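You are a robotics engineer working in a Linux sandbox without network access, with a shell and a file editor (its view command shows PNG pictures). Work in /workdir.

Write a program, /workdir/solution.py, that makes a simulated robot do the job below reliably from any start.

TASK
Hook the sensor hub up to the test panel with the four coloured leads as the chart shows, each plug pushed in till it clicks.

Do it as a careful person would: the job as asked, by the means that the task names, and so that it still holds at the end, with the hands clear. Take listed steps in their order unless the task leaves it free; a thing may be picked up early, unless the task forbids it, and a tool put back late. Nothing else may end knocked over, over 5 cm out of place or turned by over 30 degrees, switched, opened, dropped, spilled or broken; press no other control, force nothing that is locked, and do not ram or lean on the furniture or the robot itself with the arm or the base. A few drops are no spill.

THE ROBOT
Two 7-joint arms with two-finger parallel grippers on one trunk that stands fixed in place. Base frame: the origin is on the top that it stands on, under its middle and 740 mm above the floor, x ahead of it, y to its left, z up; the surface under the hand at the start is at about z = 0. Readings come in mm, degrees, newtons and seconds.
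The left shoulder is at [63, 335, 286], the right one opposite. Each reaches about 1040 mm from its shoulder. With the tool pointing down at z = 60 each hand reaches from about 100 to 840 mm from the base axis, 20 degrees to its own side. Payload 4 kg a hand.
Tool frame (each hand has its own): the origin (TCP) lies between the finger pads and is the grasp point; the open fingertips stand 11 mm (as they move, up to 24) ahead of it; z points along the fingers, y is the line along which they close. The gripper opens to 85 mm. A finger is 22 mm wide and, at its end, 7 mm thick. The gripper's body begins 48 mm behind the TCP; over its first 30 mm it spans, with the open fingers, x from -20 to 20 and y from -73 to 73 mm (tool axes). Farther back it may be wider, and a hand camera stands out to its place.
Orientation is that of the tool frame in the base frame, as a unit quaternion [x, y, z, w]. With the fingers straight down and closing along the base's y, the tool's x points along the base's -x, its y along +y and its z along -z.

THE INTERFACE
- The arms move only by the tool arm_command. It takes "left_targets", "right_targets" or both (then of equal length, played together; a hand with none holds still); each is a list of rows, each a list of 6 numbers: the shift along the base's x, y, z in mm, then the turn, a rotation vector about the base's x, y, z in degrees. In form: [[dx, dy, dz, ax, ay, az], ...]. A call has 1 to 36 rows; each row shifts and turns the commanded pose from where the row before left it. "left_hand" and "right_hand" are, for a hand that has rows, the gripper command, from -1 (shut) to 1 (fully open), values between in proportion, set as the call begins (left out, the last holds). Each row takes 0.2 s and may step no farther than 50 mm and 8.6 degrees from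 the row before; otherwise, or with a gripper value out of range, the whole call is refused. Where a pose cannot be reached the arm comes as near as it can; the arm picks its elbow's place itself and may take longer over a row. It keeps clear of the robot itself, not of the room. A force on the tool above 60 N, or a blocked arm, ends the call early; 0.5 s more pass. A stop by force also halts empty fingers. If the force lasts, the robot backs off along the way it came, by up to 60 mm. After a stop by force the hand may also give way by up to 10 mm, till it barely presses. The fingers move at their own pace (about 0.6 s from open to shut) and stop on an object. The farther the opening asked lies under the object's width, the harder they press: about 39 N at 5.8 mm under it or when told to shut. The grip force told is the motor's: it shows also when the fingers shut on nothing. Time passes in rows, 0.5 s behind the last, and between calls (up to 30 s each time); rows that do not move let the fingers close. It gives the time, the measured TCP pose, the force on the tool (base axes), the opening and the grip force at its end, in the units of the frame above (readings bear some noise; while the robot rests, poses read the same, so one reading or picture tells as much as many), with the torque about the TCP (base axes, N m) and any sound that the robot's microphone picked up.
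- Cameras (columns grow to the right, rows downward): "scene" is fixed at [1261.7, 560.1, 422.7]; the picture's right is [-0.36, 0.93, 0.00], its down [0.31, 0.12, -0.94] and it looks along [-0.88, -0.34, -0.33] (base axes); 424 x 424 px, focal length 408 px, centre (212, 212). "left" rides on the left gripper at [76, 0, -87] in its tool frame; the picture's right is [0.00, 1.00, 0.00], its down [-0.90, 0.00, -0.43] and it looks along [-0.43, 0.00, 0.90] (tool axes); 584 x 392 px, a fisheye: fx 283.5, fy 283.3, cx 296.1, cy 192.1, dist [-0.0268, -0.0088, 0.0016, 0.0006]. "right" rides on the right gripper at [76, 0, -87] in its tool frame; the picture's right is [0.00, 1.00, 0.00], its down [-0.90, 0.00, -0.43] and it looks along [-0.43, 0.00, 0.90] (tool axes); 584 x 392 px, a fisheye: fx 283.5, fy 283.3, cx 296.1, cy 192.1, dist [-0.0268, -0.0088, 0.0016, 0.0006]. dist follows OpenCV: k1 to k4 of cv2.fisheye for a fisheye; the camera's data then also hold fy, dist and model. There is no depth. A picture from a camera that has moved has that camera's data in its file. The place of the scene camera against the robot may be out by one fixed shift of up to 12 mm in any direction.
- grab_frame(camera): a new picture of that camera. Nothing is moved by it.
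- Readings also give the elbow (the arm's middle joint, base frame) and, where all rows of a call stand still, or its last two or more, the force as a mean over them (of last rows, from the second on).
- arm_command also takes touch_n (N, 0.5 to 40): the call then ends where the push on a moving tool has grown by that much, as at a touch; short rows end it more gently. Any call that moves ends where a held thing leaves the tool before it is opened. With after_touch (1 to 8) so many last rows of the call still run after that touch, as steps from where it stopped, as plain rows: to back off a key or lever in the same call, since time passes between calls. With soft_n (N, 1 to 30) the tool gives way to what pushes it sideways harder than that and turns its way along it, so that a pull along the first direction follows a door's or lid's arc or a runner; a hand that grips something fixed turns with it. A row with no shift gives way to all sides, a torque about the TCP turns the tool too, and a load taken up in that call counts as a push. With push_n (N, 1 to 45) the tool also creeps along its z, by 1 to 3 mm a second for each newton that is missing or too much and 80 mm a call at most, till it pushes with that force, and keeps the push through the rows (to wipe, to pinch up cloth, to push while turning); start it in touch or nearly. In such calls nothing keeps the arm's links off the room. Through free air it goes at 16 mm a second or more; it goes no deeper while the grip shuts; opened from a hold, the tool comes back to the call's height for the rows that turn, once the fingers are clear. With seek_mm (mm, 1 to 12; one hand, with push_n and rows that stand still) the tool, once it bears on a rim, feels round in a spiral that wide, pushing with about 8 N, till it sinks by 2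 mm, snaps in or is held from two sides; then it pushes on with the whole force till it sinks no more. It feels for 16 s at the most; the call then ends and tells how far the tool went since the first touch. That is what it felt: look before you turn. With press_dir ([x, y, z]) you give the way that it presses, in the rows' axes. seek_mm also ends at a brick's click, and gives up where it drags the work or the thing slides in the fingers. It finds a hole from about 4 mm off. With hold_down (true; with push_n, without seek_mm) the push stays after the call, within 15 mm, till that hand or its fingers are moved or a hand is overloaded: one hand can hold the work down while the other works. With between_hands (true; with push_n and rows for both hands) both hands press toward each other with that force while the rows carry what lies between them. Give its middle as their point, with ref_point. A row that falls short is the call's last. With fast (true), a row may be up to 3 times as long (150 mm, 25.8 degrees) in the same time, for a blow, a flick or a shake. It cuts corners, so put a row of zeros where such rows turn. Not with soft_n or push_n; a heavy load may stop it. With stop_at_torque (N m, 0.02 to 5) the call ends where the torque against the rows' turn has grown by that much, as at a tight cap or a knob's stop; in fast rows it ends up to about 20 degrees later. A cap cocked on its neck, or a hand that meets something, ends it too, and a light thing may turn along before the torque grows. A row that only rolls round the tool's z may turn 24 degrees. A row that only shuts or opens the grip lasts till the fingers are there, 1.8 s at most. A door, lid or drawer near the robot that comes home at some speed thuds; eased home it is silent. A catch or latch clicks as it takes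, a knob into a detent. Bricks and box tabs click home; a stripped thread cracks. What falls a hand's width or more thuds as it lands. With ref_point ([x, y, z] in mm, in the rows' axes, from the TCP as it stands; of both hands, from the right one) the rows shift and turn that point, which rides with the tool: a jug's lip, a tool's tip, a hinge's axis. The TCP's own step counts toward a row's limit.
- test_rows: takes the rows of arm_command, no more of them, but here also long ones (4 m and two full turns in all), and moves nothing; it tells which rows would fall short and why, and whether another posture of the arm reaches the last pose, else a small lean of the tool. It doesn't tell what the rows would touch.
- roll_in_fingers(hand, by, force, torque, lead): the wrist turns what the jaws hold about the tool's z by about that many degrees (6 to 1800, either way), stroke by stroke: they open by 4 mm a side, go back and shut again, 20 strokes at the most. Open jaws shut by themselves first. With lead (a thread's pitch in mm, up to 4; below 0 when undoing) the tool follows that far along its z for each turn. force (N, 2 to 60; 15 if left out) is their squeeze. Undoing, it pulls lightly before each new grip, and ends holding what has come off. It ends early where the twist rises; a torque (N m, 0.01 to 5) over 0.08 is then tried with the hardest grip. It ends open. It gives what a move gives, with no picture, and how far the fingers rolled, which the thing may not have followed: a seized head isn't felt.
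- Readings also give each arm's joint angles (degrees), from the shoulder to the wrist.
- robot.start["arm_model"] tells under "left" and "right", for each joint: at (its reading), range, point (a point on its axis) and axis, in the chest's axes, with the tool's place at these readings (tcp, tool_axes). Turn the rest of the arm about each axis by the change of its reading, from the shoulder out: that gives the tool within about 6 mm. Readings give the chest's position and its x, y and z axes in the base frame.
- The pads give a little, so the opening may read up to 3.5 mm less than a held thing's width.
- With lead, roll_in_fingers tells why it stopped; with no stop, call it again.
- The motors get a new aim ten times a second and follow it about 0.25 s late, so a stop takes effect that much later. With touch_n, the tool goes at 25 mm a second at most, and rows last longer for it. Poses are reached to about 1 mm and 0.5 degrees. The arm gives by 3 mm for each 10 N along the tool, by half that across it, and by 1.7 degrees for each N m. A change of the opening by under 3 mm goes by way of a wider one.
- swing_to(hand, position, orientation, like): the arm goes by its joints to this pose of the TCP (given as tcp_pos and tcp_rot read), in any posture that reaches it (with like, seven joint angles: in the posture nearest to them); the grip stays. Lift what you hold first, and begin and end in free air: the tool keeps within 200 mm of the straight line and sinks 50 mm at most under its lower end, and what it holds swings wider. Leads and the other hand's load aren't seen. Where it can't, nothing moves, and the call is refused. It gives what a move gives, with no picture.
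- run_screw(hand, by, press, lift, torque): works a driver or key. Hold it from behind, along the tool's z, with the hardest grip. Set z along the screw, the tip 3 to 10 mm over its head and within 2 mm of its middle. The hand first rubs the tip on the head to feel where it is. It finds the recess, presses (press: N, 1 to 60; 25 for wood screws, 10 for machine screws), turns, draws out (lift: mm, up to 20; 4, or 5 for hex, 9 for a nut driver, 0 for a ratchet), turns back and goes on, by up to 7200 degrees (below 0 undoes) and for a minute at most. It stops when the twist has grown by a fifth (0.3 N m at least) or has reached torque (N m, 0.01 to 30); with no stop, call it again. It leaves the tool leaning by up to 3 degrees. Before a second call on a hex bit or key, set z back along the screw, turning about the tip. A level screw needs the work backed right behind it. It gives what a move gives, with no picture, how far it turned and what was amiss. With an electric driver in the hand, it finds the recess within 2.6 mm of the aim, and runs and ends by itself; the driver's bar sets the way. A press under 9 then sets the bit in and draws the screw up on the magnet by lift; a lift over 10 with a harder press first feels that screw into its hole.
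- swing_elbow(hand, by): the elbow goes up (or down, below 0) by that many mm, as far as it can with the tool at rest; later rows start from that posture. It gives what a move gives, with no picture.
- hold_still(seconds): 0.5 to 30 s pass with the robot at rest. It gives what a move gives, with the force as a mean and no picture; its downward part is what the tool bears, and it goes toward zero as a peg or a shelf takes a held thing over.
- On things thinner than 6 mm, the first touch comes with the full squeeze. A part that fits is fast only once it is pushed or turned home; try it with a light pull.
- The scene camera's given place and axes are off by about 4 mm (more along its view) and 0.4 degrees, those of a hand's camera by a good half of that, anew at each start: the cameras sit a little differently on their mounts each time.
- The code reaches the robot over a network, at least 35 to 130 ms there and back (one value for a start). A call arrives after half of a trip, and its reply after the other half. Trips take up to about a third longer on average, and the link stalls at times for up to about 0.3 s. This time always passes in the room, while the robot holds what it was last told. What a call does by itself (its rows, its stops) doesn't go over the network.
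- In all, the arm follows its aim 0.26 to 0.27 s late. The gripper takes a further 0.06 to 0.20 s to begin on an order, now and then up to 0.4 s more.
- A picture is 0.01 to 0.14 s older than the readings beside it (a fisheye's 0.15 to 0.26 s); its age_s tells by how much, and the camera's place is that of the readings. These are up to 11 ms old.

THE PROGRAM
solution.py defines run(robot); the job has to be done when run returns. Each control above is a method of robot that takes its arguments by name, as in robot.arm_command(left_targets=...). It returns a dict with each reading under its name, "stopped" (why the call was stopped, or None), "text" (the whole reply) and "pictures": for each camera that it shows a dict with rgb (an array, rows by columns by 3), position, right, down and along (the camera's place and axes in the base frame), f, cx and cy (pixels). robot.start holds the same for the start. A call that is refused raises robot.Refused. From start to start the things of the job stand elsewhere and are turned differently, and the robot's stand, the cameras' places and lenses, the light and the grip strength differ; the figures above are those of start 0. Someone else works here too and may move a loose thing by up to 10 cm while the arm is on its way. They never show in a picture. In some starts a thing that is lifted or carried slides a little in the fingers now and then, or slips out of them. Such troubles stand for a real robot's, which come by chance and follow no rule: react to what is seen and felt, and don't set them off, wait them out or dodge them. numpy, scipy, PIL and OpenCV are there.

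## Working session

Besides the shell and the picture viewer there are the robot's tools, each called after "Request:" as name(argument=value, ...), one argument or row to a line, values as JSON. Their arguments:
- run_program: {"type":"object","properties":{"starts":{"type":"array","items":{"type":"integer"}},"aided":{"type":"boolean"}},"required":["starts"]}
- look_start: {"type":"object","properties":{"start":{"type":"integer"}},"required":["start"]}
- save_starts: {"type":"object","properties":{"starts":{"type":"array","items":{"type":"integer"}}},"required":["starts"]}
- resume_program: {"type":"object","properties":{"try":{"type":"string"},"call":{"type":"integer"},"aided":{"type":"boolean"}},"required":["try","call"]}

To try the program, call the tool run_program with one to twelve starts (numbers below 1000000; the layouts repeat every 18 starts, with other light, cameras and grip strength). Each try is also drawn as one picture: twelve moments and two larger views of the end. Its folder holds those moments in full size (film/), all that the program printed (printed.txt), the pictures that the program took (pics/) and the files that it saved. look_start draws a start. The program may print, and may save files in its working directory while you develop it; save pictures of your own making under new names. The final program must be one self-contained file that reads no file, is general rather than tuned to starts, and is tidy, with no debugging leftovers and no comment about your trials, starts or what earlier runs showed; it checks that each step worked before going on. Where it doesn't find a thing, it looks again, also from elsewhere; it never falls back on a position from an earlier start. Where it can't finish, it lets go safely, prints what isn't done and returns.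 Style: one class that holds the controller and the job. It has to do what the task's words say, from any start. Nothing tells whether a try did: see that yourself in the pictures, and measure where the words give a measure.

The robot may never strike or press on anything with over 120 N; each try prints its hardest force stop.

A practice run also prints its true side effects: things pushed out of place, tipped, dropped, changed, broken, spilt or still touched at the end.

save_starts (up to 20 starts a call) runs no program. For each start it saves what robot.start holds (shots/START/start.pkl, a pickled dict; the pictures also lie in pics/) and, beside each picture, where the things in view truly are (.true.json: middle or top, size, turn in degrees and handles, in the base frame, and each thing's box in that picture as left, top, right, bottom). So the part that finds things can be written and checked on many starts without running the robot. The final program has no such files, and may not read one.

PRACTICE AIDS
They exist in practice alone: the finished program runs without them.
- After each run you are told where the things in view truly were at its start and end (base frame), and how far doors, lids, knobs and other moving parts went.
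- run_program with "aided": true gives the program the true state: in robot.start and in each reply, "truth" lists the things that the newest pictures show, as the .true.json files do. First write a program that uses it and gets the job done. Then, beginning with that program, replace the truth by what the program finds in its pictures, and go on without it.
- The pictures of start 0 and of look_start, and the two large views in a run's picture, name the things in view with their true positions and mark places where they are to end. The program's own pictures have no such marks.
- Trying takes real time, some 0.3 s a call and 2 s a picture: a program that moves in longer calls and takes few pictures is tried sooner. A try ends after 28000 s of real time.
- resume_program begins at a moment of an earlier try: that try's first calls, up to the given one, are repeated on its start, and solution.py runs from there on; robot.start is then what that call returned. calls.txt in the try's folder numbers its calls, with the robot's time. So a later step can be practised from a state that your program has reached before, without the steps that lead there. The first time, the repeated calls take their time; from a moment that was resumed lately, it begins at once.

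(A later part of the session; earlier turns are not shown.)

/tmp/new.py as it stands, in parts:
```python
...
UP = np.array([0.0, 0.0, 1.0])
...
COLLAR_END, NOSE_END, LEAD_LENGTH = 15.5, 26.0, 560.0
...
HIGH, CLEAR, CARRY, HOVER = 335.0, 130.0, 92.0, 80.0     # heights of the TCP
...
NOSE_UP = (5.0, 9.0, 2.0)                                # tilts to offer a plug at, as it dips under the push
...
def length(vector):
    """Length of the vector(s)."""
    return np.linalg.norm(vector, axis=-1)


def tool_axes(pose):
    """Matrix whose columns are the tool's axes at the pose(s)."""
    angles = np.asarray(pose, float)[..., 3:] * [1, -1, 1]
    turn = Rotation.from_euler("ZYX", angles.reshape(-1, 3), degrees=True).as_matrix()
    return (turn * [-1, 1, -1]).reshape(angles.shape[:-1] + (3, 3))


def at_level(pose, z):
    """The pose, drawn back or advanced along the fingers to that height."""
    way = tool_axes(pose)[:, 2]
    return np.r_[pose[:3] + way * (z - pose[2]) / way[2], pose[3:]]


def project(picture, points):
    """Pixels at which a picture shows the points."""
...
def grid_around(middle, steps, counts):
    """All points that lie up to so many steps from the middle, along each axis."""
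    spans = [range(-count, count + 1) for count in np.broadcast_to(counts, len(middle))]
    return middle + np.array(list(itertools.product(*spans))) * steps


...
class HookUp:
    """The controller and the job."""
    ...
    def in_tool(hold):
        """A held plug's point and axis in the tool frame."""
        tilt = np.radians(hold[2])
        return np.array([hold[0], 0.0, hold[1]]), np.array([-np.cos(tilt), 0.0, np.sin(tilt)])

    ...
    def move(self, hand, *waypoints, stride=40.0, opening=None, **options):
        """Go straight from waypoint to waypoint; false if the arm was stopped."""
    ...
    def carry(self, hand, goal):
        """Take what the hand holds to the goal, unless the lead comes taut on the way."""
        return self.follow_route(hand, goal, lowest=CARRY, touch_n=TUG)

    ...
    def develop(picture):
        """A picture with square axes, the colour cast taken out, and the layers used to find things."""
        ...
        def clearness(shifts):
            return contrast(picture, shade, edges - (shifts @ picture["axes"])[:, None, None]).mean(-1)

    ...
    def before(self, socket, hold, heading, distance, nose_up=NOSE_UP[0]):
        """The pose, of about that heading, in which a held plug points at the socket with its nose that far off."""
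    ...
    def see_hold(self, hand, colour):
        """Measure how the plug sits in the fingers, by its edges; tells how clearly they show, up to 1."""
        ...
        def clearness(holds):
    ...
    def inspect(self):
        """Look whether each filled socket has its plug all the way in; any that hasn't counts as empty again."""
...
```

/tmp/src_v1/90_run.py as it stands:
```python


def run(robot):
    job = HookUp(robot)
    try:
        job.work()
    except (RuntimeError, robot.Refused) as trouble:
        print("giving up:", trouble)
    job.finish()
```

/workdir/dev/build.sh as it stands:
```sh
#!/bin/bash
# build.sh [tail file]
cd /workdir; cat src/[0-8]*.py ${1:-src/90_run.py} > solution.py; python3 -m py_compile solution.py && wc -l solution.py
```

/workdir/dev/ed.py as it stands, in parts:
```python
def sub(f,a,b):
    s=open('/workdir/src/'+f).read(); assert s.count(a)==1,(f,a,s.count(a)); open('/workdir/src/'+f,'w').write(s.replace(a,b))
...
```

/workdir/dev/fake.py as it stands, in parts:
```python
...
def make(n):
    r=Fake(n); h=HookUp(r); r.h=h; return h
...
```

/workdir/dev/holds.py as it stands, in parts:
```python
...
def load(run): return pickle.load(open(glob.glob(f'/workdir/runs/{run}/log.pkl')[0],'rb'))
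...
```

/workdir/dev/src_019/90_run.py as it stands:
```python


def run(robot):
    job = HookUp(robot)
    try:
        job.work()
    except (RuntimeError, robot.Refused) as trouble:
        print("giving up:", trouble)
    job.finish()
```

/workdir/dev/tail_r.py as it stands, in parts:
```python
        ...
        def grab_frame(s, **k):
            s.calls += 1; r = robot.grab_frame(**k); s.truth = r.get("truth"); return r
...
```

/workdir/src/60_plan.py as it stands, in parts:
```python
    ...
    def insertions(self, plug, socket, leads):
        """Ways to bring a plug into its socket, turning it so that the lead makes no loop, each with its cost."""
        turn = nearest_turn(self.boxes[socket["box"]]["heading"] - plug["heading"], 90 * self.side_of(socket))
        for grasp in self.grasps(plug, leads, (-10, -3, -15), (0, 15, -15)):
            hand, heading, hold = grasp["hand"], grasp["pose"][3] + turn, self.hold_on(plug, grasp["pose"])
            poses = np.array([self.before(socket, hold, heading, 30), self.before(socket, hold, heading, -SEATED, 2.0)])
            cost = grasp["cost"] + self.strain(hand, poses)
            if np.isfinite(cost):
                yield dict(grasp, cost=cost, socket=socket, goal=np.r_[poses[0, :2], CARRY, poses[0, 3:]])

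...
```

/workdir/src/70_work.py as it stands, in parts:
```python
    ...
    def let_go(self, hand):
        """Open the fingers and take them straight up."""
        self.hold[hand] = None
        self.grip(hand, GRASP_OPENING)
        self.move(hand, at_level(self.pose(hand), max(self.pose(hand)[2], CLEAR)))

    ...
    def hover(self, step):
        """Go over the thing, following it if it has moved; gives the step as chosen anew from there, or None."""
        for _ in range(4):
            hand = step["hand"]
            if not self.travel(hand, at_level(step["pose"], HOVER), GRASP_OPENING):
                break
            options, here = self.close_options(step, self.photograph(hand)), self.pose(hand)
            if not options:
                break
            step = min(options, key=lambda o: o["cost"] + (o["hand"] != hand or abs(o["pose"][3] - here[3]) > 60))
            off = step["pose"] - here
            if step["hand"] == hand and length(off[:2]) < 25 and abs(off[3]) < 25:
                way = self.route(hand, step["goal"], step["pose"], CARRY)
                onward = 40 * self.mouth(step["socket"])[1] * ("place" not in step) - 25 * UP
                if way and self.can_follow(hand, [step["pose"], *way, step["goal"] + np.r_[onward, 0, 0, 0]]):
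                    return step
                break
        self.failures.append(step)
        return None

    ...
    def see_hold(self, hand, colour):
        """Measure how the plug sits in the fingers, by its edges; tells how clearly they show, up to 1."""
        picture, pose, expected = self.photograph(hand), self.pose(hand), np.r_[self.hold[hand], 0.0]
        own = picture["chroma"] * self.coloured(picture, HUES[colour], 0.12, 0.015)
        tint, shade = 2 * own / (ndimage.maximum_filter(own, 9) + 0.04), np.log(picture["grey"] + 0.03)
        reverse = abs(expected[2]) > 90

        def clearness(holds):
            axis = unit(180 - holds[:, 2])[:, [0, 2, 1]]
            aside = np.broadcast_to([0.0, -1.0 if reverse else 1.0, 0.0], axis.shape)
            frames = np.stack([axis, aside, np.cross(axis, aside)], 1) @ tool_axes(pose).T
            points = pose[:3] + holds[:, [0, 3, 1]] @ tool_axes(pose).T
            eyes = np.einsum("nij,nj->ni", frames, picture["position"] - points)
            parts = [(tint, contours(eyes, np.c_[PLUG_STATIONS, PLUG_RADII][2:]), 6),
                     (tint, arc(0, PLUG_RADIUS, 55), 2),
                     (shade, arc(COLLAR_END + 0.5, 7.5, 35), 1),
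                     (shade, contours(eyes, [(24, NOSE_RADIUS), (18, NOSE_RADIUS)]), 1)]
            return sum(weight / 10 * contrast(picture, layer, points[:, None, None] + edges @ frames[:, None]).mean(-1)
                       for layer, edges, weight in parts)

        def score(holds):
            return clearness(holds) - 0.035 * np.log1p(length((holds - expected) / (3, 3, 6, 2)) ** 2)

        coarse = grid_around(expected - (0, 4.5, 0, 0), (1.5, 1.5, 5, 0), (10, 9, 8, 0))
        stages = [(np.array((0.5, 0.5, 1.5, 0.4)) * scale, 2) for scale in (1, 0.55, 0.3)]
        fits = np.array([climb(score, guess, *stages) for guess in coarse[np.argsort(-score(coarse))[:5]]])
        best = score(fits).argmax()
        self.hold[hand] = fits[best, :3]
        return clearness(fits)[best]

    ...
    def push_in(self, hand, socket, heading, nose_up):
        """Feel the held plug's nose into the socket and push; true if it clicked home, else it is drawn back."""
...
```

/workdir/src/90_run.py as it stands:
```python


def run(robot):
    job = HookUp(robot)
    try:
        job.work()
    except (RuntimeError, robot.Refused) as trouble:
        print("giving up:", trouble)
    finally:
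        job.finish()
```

View /workdir/v/z.png

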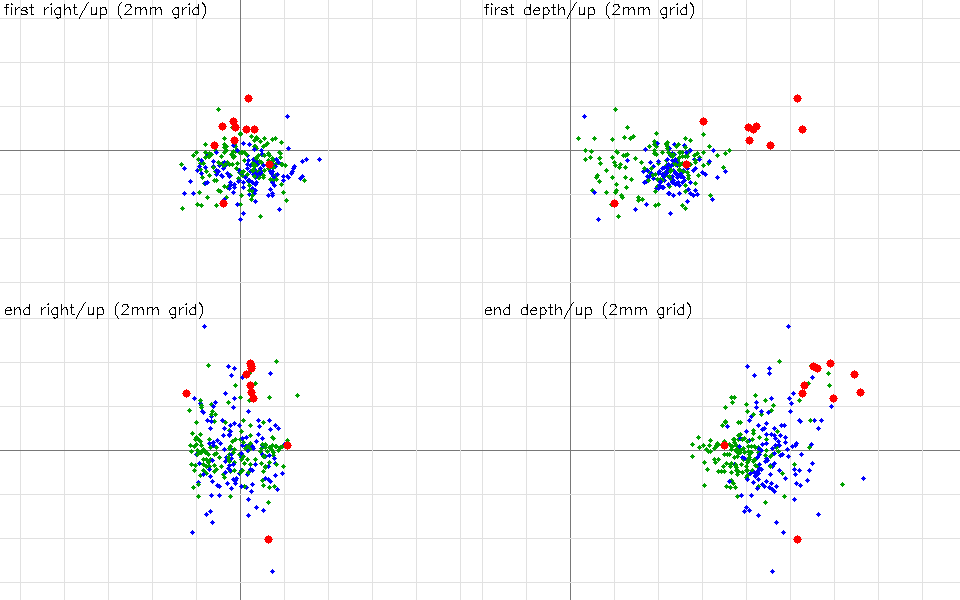

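```bash
cd /workdir; cat dev/tail_r.py | head -30; python3 - <<'E'
import pickle,numpy as np
P=pickle.load(open('/workdir/runs/023_start90033/log.pkl','rb'))
p=P[45]; print(p['call'],p['hold'],p['boxes'],p['sockets'])
E
cat start0/pics/000_scene.true.json 2>/dev/null | head -c 600; ls shots | head -3; python3 -c "
import json,glob
f=glob.glob('/workdir/shots/*/pics/*scene*.true.json')[0]; print(open(f).read()[:700])"
```

```text
def run(robot):
    import pickle, time, traceback
    print(sorted(robot.start), list(robot.start.get("pictures", {})))
    job = HookUp(robot)
    out = open("log.txt", "w")
    class Proxy:
        truth, calls = None, 0
        def __getattr__(s, k):
            if k in ("arm_command", "hold_still", "swing_to"): s.calls += 1
            return getattr(robot, k)
        def test_rows(s, **k):
            s.calls += 1; r = robot.test_rows(**k)
            if "would fall short" in r["text"]: note("  TEST", r["text"][r["text"].find("short") + 6:][:110])
            return r
        def grab_frame(s, **k):
            s.calls += 1; r = robot.grab_frame(**k); s.truth = r.get("truth"); return r
    job.robot = Proxy()
    def fmt(v):
        if isinstance(v, np.ndarray): return str(v.round(1).tolist()) if v.size < 10 else f"<{v.shape}>"
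        if isinstance(v, (float, np.floating)): return f"{v:.2f}"
            if "rgb" in v: return "<pic>"
            return "{" + " ".join(f"{k}:{fmt(x)}" for k, x in v.items() if k not in ("range", "filled", "gap", "goal", "tries")) + "}"
        if isinstance(v, (list, tuple)): return "(" + ",".join(fmt(x) for x in v[:8]) + ")"
        return "fn" if callable(v) else str(v)
    def note(*a):
        out.write(f"{job.now['time']:6.1f} #{job.robot.calls} " + " ".join(fmt(x) for x in a) + "\n"); out.flush()
    def wrap(name, args=True, result=True, only=lambda r: True, extra=lambda *a: ""):
334 [-9.34599327 16.69099443 -0.06712536] [{'middle': array([ 314.37892068, -145.35715843,   52.        ]), 'heading': np.float64(45.31857390923409)}, {'middle': array([ 490.80417618, -322.46818805,   52.        ]), 'heading': np.float64(45.266628918681825)}] [{'box': 0, 'place': 0, 'colour': 'yellow', 'filled': False, 'tries': 0}, {'box': 0, 'place': 1, 'colour': 'orange', 'filled': True, 'tries': 1}, {'box': 0, 'place': 2, 'colour': 'green', 'filled': False, 'tries': 5}, {'box': 0, 'place': 3, 'colour': 'purple', 'filled': True, 'tries': 1}, {'box': 1, 'place': 0, 'colour': 'orange', 'filled': True, 'tries': 1}, {'box': 1, 'place': 1, 'colour': 'purple', 'filled': True, 'tries': 1}, {'box': 1, 'place': 2, 'colour': 'yellow', 'filled': True, 'tries': 1}, {'box': 1, 'place': 3, 'colour': 'green', 'filled': False, 'tries': 0}]
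0
1
10
{"time_s": 0.0, "things": [{"name": "green lead", "centre": [379.0, -421.0, 3.0], "corners": [[220.0, -239.0, 8.0], [220.0, -239.0, 8.0], [535.0, -606.0, 8.0], [535.0, -606.0, 8.0]], "top_z": 8.0, "box": [168, 226, 227, 285]}, {"name": "green plug", "centre": [199.0, -214.0, 8.0], "size": [16.0, 16.0, 52.0], "yaw": 44.0, "tilt": 90, "foot_top_z": [0.0, 16.0], "box": [151, 284, 169, 303]}, {"name": "green plug", "centre": [556.0, -630.0, 8.0], "size": [16.0, 16.0, 52.0], "yaw": 45.0, "tilt": 90, "foot_top_z": [0.0, 16.0]}, {"name": "yellow lead", "centre": [285.0, -391.0, 3.0], "corners": [[458.0, -569.0, 8.0], [114.0, -211.0, 8.0], [114.0, -211.0, 8.0], [458.0, -569.0, 8.0]], "top_z": 8.0, "
```

```bash
cd /workdir; diff dev/tail.py dev/tail_r.py | cut -c1-250; cat runs/022_start72016/printed.txt | head -3 | cut -c1-600
```

```text
4a5
>     print(sorted(robot.start), list(robot.start.get("pictures", {})))
67a69,76
>     learn = job.learn_job
>     def learn2():
>         job.boxes = [{"middle": np.array([*m, 52.0]), "heading": 45.0} for m in ((315.6, -147.7), (492, -324))]
>         job.sockets = [{"box": k // 4, "place": k % 4, "colour": c, "filled": True, "tries": 0}
>                        for k, c in enumerate("yellow orange green purple orange purple yellow green".split())]
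>         for s in job.sockets: s["filled"] = True
>         job.inspect()
>     job.learn_job = learn2
['arm_model', 'chest axes', 'chest position', 'left_contact_force', 'left_elbow', 'left_finger_force', 'left_joint angles', 'left_opening', 'left_tcp_pos', 'left_tcp_rot', 'left_wrist_torque', 'pictures', "right joints allow a turn about the tool's z of", 'right_contact_force', 'right_elbow', 'right_finger_force', 'right_joint angles', 'right_opening', 'right_tcp_pos', 'right_tcp_rot', 'right_wrist_torque', 'stopped', 'text', 'time', 'truth'] []
green clicked into the hub
done: all four leads are plugged in at both ends
```

```bash
cd /workdir; cat > dev/tail_p.py <<'E'


def run(robot):
    job = HookUp(robot); hand = "left"
    job.boxes = [{"middle": np.array([314.38, -145.36, 52.]), "heading": 45.32}, {"middle": np.array([490.8, -322.47, 52.]), "heading": 45.27}]
    socket = {"box": 0, "place": 2, "colour": "green", "filled": False}
    job.hold[hand] = hold = np.array([-10.0, 15.9, 1.9]); job.opening[hand] = 0
    mouth, way = job.mouth(socket); F = np.array([way, np.cross(way, UP), UP]); p, a = job.in_tool(hold)
    def truth():
        t = robot.grab_frame(camera=hand)["truth"]
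        t = t["things"] if isinstance(t, dict) else t
        g = min((x for x in t if x["name"] == "green plug"), key=lambda x: length(np.array(x["centre"]) - mouth))
        return (F @ (np.array(g["centre"]) - mouth)).round(1).tolist(), g["tilt"], g["foot_top_z"]
    def nose():
        pose = job.pose(hand); return (F @ (pose[:3] + tool_axes(pose) @ (p + NOSE_END * a) - mouth)).round(1).tolist()
    print("start", nose(), truth())
    for dz, dy, up in ((0, 0, 5), (-1.5, 0, 5), (-3, 0, 5), (0, 0, 0), (-1.5, 0, 0), (0, 0, -4), (0, 1.5, 2), (0, -1.5, 2)):
        off = np.r_[dz * UP + dy * F[1], 0, 0, 0]
        job.move(hand, job.before(socket, hold, 45, 10, up) + off)
        print("probe", dz, dy, up, "far", nose(), truth())
        job.move(hand, job.before(socket, hold, 45, -13, up) + off, stride=1.5, touch_n=4)
        print("   touch", nose(), (F @ job.now[hand + "_contact_force"]).round(1), truth(), job.sounds)
        job.move(hand, job.before(socket, hold, 45, 10, up) + off)
E
dev/build.sh dev/tail_p.py
```

```text
1371 solution.py
```

Request:
resume_program(
  try="023_start90033",
  call=334,
  aided=true,
)

```text
start 90033: the program ran to its end; ended at 773 s after 41 calls; force stops 0; side effects: hookup green lead hub is still touched; picture: runs/024_start90033/film.png
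truly, at the start (base frame, mm): green lead middle [318.0, -465.0, 3.0]; green plug middle [116.0, -282.0, 8.0], turned 41.0 degrees; green plug middle [519.0, -651.0, 8.0], turned 33.0 degrees; yellow lead middle [217.0, -347.0, 4.0]; yellow plug middle [32.0, -139.0, 8.0], turned 35.0 degrees; yellow plug middle [391.0, -561.0, 8.0], turned -131.0 degrees; purple lead middle [322.0, -363.0, 3.0]; purple plug middle [134.0, -164.0, 8.0], turned 115.0 degrees; purple plug middle [510.0, -563.0, 8.0], turned 68.0 degrees; orange lead middle [454.0, -352.0, 3.0]; orange plug middle [241.0, -170.0, 8.0], turned 54.0 degrees; orange plug middle [668.0, -532.0, 8.0], turned 60.0 degrees; hook-up chart middle [600.0, -96.0, 133.0], turned -51.0 degrees
truly, at the end (base frame, mm): green lead middle [345.0, -418.0, 25.0]; green plug middle [299.0, -191.0, 54.0], turned -69.0 degrees; green plug middle [493.0, -644.0, 8.0], turned -145.0 degrees; yellow lead middle [256.0, -317.0, 18.0]; yellow plug middle [38.0, -150.0, 8.0], turned 44.0 degrees; yellow plug middle [496.0, -349.0, 51.0], turned -105.0 degrees; purple lead middle [331.0, -338.0, 25.0]; purple plug middle [352.0, -205.0, 51.0], turned 43.0 degrees; purple plug middle [464.0, -317.0, 52.0], turned -44.0 degrees; orange lead middle [361.0, -315.0, 27.0]; orange plug middle [287.0, -140.0, 52.0], turned 121.0 degrees; orange plug middle [431.0, -284.0, 52.0], turned -40.0 degrees; hook-up chart middle [600.0, -96.0, 133.0], turned -51.0 degrees
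start [-29.8, 0.6, 26.0] ([-61.4, 0.7, 29.0], 76, [63.0, 98.0])
probe 0 0 5 far [-9.6, -0.3, -0.2] ([-41.6, -0.6, 1.0], 77, [36.0, 69.0])
   touch [8.1, 0.6, 0.3] [-0.2  0.2 -0.6] ([-23.9, 0.2, 2.0], 78, [37.0, 70.0]) set()
probe -1.5 0 5 far [-9.5, -0.8, -1.4] ([-41.6, -0.6, 0.0], 78, [36.0, 68.0])
   touch [8.1, 0.7, -0.4] [-1.  -0.4  0.8] ([-23.9, 0.2, 1.0], 77, [36.0, 69.0]) set()
probe -3 0 5 far [-10.4, 1.2, -2.1] ([-42.3, 1.5, -1.0], 78, [35.0, 67.0])
   touch [7.7, -0.5, -2.1] [-1.  -0.   0.5] ([-24.6, -0.5, -1.0], 77, [35.0, 68.0]) set()
probe 0 0 0 far [-10.5, -0.4, 1.4] ([-41.6, -0.6, 6.0], 73, [39.0, 76.0])
   touch [8.6, 0.2, 0.2] [-1.3  0.2  0. ] ([-22.5, 0.2, 4.0], 73, [38.0, 75.0]) set()
probe -1.5 0 0 far [-9.0, 0.2, -0.7] ([-40.9, 0.1, 3.0], 73, [37.0, 74.0])
   touch [8.4, 0.5, -1.1] [-0.3 -0.1  0. ] ([-23.2, 0.9, 3.0], 72, [37.0, 74.0]) set()
probe 0 0 -4 far [-10.9, 0.3, 0.9] ([-41.6, 0.8, 7.0], 69, [39.0, 79.0])
   touch [8.6, 0.5, -1.4] [-1.1  0.2 -0.1] ([-22.5, 0.2, 5.0], 68, [37.0, 77.0]) set()
probe 0 1.5 2 far [-10.2, 1.6, 0.2] ([-42.3, 1.5, 3.0], 75, [38.0, 73.0])
   touch [8.1, 1.9, 0.4] [-0.6  0.2  1. ] ([-23.9, 1.6, 3.0], 75, [38.0, 73.0]) set()
probe 0 -1.5 2 far [-11.2, -0.9, -0.5] ([-43.0, -0.6, 3.0], 75, [37.0, 72.0])
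   touch [8.3, -1.6, 1.1] [-1.6  0.5 -0.3] ([-23.9, -1.2, 4.0], 75, [38.0, 73.0]) set()
```

```bash
cd /workdir; ls dev; cat > dev/t_hold.py <<'E'
# offline: see_hold on logged pictures
from fake import *
import pickle,glob,os
def load(run):
    return pickle.load(open(f'/workdir/runs/{run}/log.pkl','rb'))
def true_hold(e):
    t=e['truth']
    if not t: return None
    t=t['things'] if isinstance(t,dict) else t
    pose=e['pose']; A=tool_axes(pose)
    g=min((x for x in t if x['name'].endswith('plug')),key=lambda x:length(np.array(x['centre'])-pose[:3]),default=None)
    if g is None or length(np.array(g['centre'])-pose[:3])>45: return None
    c=(np.array(g['centre'])-pose[:3])@A
    return c[0],c[2],90-g['tilt'],g['name'].split()[0]
if __name__=='__main__':
    for f in sorted(glob.glob('/workdir/runs/0*/log.pkl')):
        run=f.split('/')[-2]
        try: P=load(run)
        except Exception: continue
        if not isinstance(P,list) or not P or not isinstance(P[0],dict): continue
        E=[e for e in P if e.get('tag')=='see_hold']
        n=sum(true_hold(e) is not None for e in E)
        if n: print(run,len(E),n,end='; ')
E
cd dev; python3 t_hold.py; cp solution_final_a.py /tmp/keep_a.py; cd ..; dev/build.sh
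```

```text
build.sh
col.py
dg.py
ed.py
explib.py
fake.py
geo.py
holds.py
ins.py
ins2.py
lay.py
m.py
meas.py
mont.py
pk.py
solution_final_a.py
src_019
t2.py
t_cal.py
t_coarse.py
t_det.py
t_detv.py
t_fringe.py
t_hold.py
t_hold2.py
t_pics.py
t_plan.py
t_push.py
t_see.py
t_see2.py
t_see3.py
t_state.py
tail.py
tail_f.py
tail_p.py
tail_r.py
tail_x.py
truths.py
011_start0 8 8; 011_start13 10 10; 011_start14 8 8; 011_start17 8 8; 013_start5 9 9; 013_start9 8 8; 017_start18 8 8; 017_start19 8 8; 017_start20 8 8; 017_start21 8 8; 017_start24 8 8; 017_start25 8 8; 017_start26 11 11; 017_start28 8 8; 017_start29 8 8; 017_start30 8 8; 017_start33 8 8; 018_start500021 8 8; 018_start700025 8 8; 018_start700027 8 8; 018_start900004 8 8; 018_start900008 11 11; 018_start900011 8 8; 018_start900013 8 8; 018_start900014 8 8; 018_start900017 8 8; 020_start0 9 9; 020_start15 10 10; 020_start33 9 9; 020_start4 9 9; 020_start5 10 10; 020_start8 10 10; 022_start72016 1 1; 1358 solution.py
```

```bash
cd /workdir/dev; cat > t_h3.py <<'E'
from t_hold import *
import inspect,textwrap,solution
src=textwrap.dedent(inspect.getsource(HookUp.see_hold)).replace("    coarse = ","    self.clearness=clearness; self.parts_of=locals()\n    if getattr(self,'skip',0): return\n    coarse = ")
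ns=dict(vars(solution)); exec(src,ns); HookUp.see_hold=ns['see_hold']
def setup(e,hold=None):
    h=make(0); p=dict(e['picture']); q=HookUp.develop(p); q['cx'],q['cy'],q['position']=p['cx'],p['cy'],p['position']
    h.photograph=lambda hand:q; h.pose=lambda hand:e['pose']; h.hold[e['hand']]=np.array(e['hold'] if hold is None else hold,float); return h,q
def draw(q,pose,hold,col,im,k=4):
    p,a=HookUp.in_tool(hold); A=tool_axes(pose); P=pose[:3]+A@p; ax=A@a; y=A[:,1]; u=np.cross(ax,y)
    for s,r in ((-33.5,3.45),(-26,4.85),(-19.7,8),(0,8),(15.5,7.5),(26,4.2)):
        t=np.linspace(0,2*np.pi,40); pts=P+s*ax+r*(np.cos(t)[:,None]*y+np.sin(t)[:,None]*u)
        cv2.polylines(im,[((project(q,pts)-(251,150)+0.5)*k*16-8).astype(np.int32)],True,col,1,cv2.LINE_AA,4)
if __name__=='__main__':
    P=load('023_start90033'); ims=[]
    for i in (45,55,65):
        e=P[i]; h,q=setup(e); c=h.see_hold('left','green'); est=h.hold['left']; print(i,c,est)
        G=grid_around(np.array([-4.8,11,19,0]),(0.5,0.5,2,0.4),(4,4,4,3)); s=h.clearness(G); print('  near true',s.max(),G[s.argmax()])
        for hold,col in ((None,0),(est,(0,0,255)),(G[s.argmax()][:3],(255,0,255))):
            im=cv2.resize(q['rgb'][150:310,251:341,::-1],None,fx=4,fy=4,interpolation=cv2.INTER_CUBIC)
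            if hold is not None: draw(q,e['pose'],hold,col,im)
            if i==45 or (i==65 and col==0): ims.append(im)
    cv2.imwrite('/workdir/v/z.png',np.hstack(ims))
E
python3 t_h3.py
```

```text
45 0.57008797 [-9.97099327 15.94099443  1.93287464]
  near true 0.5933466 [-5.3 12.5 15.   0. ]
55 0.5497304 [-10.59047486  16.06533258   7.56254629]
  near true 0.5907883 [-6.3 12.5 17.   0.4]
65 0.6265202 [-9.72806648 16.21633358 -0.3458561 ]
  near true 0.5298509 [-4.8 12.  11.   0. ]
```

View /workdir/v/z.png

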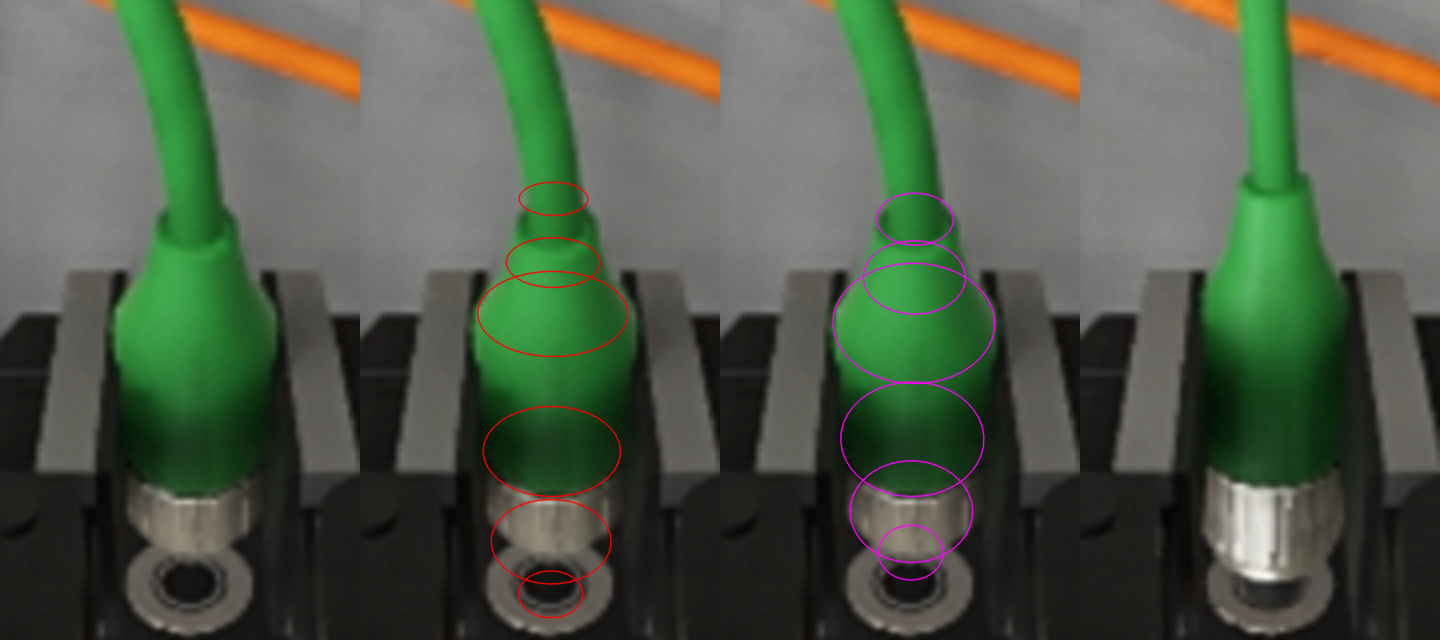

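```bash
cd /workdir; cat dev/ed.py; sed -n '/def gap_to_chart/,/def mouth/p' src/10_motion.py; cd dev; python3 dg.py 022_start72016 0 20
```

```text
def sub(f,a,b):
    s=open('/workdir/src/'+f).read(); assert s.count(a)==1,(f,a,s.count(a)); open('/workdir/src/'+f,'w').write(s.replace(a,b))
def cut(f,a,b,new):
    s=open('/workdir/src/'+f).read(); assert s.count(a)==1,(f,a,s.count(a)); i=s.index(a); j=s.index(b,i) if b else len(s); open('/workdir/src/'+f,'w').write(s[:i]+new+s[j:])
    def gap_to_chart(self, points):
        """Distance from the room behind the boxes, anywhere in which the chart may stand."""
        if not self.boxes:
            return points[..., 2] - CHART_HEIGHT
        right, out, height = np.moveaxis(self.box_frame(self.bench(), points), -1, 0)
        return np.max([out + 70 + 0.3 * height, height - CHART_HEIGHT - 10, abs(right) - 420], 0)

    def bench(self):
        """The boxes taken as one."""
        return {"middle": np.mean([box["middle"] for box in self.boxes], 0),
                "heading": float(heading_of(sum(unit(box["heading"]) for box in self.boxes)))}

    def clearance(self, hand, poses, opening=None, once_parked=False):
        """The hand's least distance from things at each pose: as it is now, or empty and at that opening;
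        with the other arm where it is now, or where it will be once parked."""
        balls = self.hand_balls(self.opening[hand] if opening is None else opening)
        if self.hold[hand] is not None and opening is None:
            point, axis = self.in_tool(self.hold[hand])
            balls = np.r_[balls, [[*(point + along * axis), PLUG_RADIUS] for along in (-20, 0, NOSE_END - PLUG_RADIUS)]]
        points = poses[..., None, :3] + balls[:, :3] @ np.swapaxes(tool_axes(poses), -1, -2)
        gaps = [self.gap_to_fixtures(points), self.gap_to_chart(points)]
        for socket in self.sockets:
            if socket["filled"]:
                mouth, way = self.mouth(socket)
                gaps += [gap_to_rod(points, mouth, mouth - 30 * way, PLUG_RADIUS),
                         gap_to_rod(points, mouth, mouth - 46 * way, 4)]
        other = HANDS[hand == "left"]
        shoulder = self.shoulder[other]
        if once_parked:
            joints = [shoulder, shoulder + (self.parking_place(other) - shoulder) * (0.2, 0.2, 0) + UPPER_ARM * UP]
        else:
            pose = self.pose(other)
            joints = [shoulder, np.array(self.now[other + "_elbow"]), shoulder + self.wrist(other, pose), pose[:3]]
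        gaps += [gap_to_rod(points, a, b, r) for a, b, r in zip(joints, joints[1:], (60, 60, 100))]
        return (np.min(gaps, 0) - balls[:, 3]).min(-1)

    def mouth(self, socket):
== 022_start72016 10
0 963#27 p5 gP0(-82,218) l4.8 noroute NOHOVER
1 983#38 p7 gc0(78,125) >(134,102) r6.8 h8 c0.3 d0 d7 pulled
2 1033#62 p10 gc0(152,133) >(194,90) r11.9 h11 NOHOVER
3 1060#74 p13 gc0(181,156) >(138,114) r13.3 h14 c0.0 d-1 d-0 pulled
4 1113#99 p16 gc0(182,145) >(126,122) r14.6/15/0 h17 h18 h19 h20 c2.5 d0 d2 pulled
5 1189#139 p22 gc0(116,138) >(172,115) r12.9 h23 h24 h25 h26 NOHOVER
6 1281#175 p28 gc0(71,91) >(15,68) r10.6 h29 c12.5 d0 CARRY! CARRY! d31 NOPULL
7 1327#201 p31 gP0(-14,175) l6.7/-15/0 noroute NOHOVER
8 1361#215 p33 gP0(-12,176) >(-54,133) r7.9/15/0 h34 c6.7 d-0 d4 pulled
9 1418#243 p36 gP0(-52,136) l0.6 h37 c0.1 d-0 s38:.58[-10,17,0] IN
```

```bash
cd /workdir/dev; cp -r ../src src_023; python3 - <<'E'
from ed import *
sub('70_work.py','''            off = step["pose"] - here
''','''            off = at_level(step["pose"], HOVER) - here
''')
sub('70_work.py','''                onward = 40 * self.mouth(step["socket"])[1] * ("place" not in step) - 25 * UP
''','''                onward = -25 * UP if "place" in step else 40 * self.mouth(step["socket"])[1]
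''')
sub('60_plan.py','''goal=np.r_[poses[0, :2], CARRY, poses[0, 3:]])''','''goal=poses[0])''')
E
cd ..; cat > dev/tail_p.py <<'E'


def run(robot):
    import pickle
    job = HookUp(robot); hand = "left"
    job.boxes = [{"middle": np.array([314.38, -145.36, 52.]), "heading": 45.32}, {"middle": np.array([490.8, -322.47, 52.]), "heading": 45.27}]
    socket = {"box": 0, "place": 2, "colour": "green", "filled": False}
    job.hold[hand] = hold = np.array([-9.35, 16.7, 0]); job.opening[hand] = 0
    job.camera_shifts[hand] = [SHIFT]
    goal = job.before(socket, hold, 45, 30); pics = []
    ph = job.photograph
    def photo(h):
        p = ph(h); pics.append(dict(tag="see_hold", hand=h, picture={k: p[k] for k in p if k not in ("grey", "chroma", "hue", "saturation")}, pose=job.pose(h), hold=job.hold[h], truth=robot.grab_frame(camera=h)["truth"])); return p
    job.photograph = photo
    for up in NOSE_UP:
        print(job.carry(hand, goal), job.see_hold(hand, "green"), job.hold[hand])
        if job.push_in(hand, socket, goal[3], up):
            print("IN"); job.let_go(hand); break
    pickle.dump(pics, open("log.pkl", "wb"))
E
cd dev; S=$(python3 - <<'E'
from t_hold import *
import json
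P=load('023_start90033'); e=P[45]; p=e['picture']
import glob
fs=sorted(glob.glob('/workdir/runs/023_start90033/pics/*left*.json'))
best=min((json.load(open(f)) for f in fs if 'true' not in f),key=lambda j:length(np.array(j['position'])-p['position']))
print('np.array(%s)'%(p['axes']@(p['position']-best['position'])).round(2).tolist())
E
); echo $S; sed -i "s/SHIFT/$S/" tail_p.py; cd ..; dev/build.sh dev/tail_p.py
```

```text
np.array([-0.76, 0.98, 0.68])
1367 solution.py
```

Request:
resume_program(
  try="023_start90033",
  call=330,
  aided=true,
)

```text
start 90033: the program ran to its end; ended at 758 s after 19 calls; force stops 0; side effects: none; picture: runs/025_start90033/film.png
truly, at the start (base frame, mm): green lead middle [318.0, -465.0, 3.0]; green plug middle [116.0, -282.0, 8.0], turned 41.0 degrees; green plug middle [519.0, -651.0, 8.0], turned 33.0 degrees; yellow lead middle [217.0, -347.0, 4.0]; yellow plug middle [32.0, -139.0, 8.0], turned 35.0 degrees; yellow plug middle [391.0, -561.0, 8.0], turned -131.0 degrees; purple lead middle [322.0, -363.0, 3.0]; purple plug middle [134.0, -164.0, 8.0], turned 115.0 degrees; purple plug middle [510.0, -563.0, 8.0], turned 68.0 degrees; orange lead middle [454.0, -352.0, 3.0]; orange plug middle [241.0, -170.0, 8.0], turned 54.0 degrees; orange plug middle [668.0, -532.0, 8.0], turned 60.0 degrees; hook-up chart middle [600.0, -96.0, 133.0], turned -51.0 degrees
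truly, at the end (base frame, mm): green lead middle [351.0, -411.0, 21.0]; green plug middle [319.0, -172.0, 52.0], turned -46.0 degrees; green plug middle [490.0, -644.0, 8.0], turned -143.0 degrees; yellow lead middle [256.0, -316.0, 17.0]; yellow plug middle [38.0, -150.0, 8.0], turned 44.0 degrees; yellow plug middle [496.0, -349.0, 51.0], turned -105.0 degrees; purple lead middle [331.0, -338.0, 25.0]; purple plug middle [352.0, -205.0, 51.0], turned 42.0 degrees; purple plug middle [464.0, -317.0, 52.0], turned -44.0 degrees; orange lead middle [361.0, -315.0, 27.0]; orange plug middle [287.0, -140.0, 52.0], turned 121.0 degrees; orange plug middle [431.0, -284.0, 52.0], turned -40.0 degrees; hook-up chart middle [600.0, -96.0, 133.0], turned -51.0 degrees
True 0.6461408 [-6.425 13.35  15.825]
IN
```

```bash
cd /workdir; dev/build.sh dev/tail.py
```

```text
1424 solution.py
```

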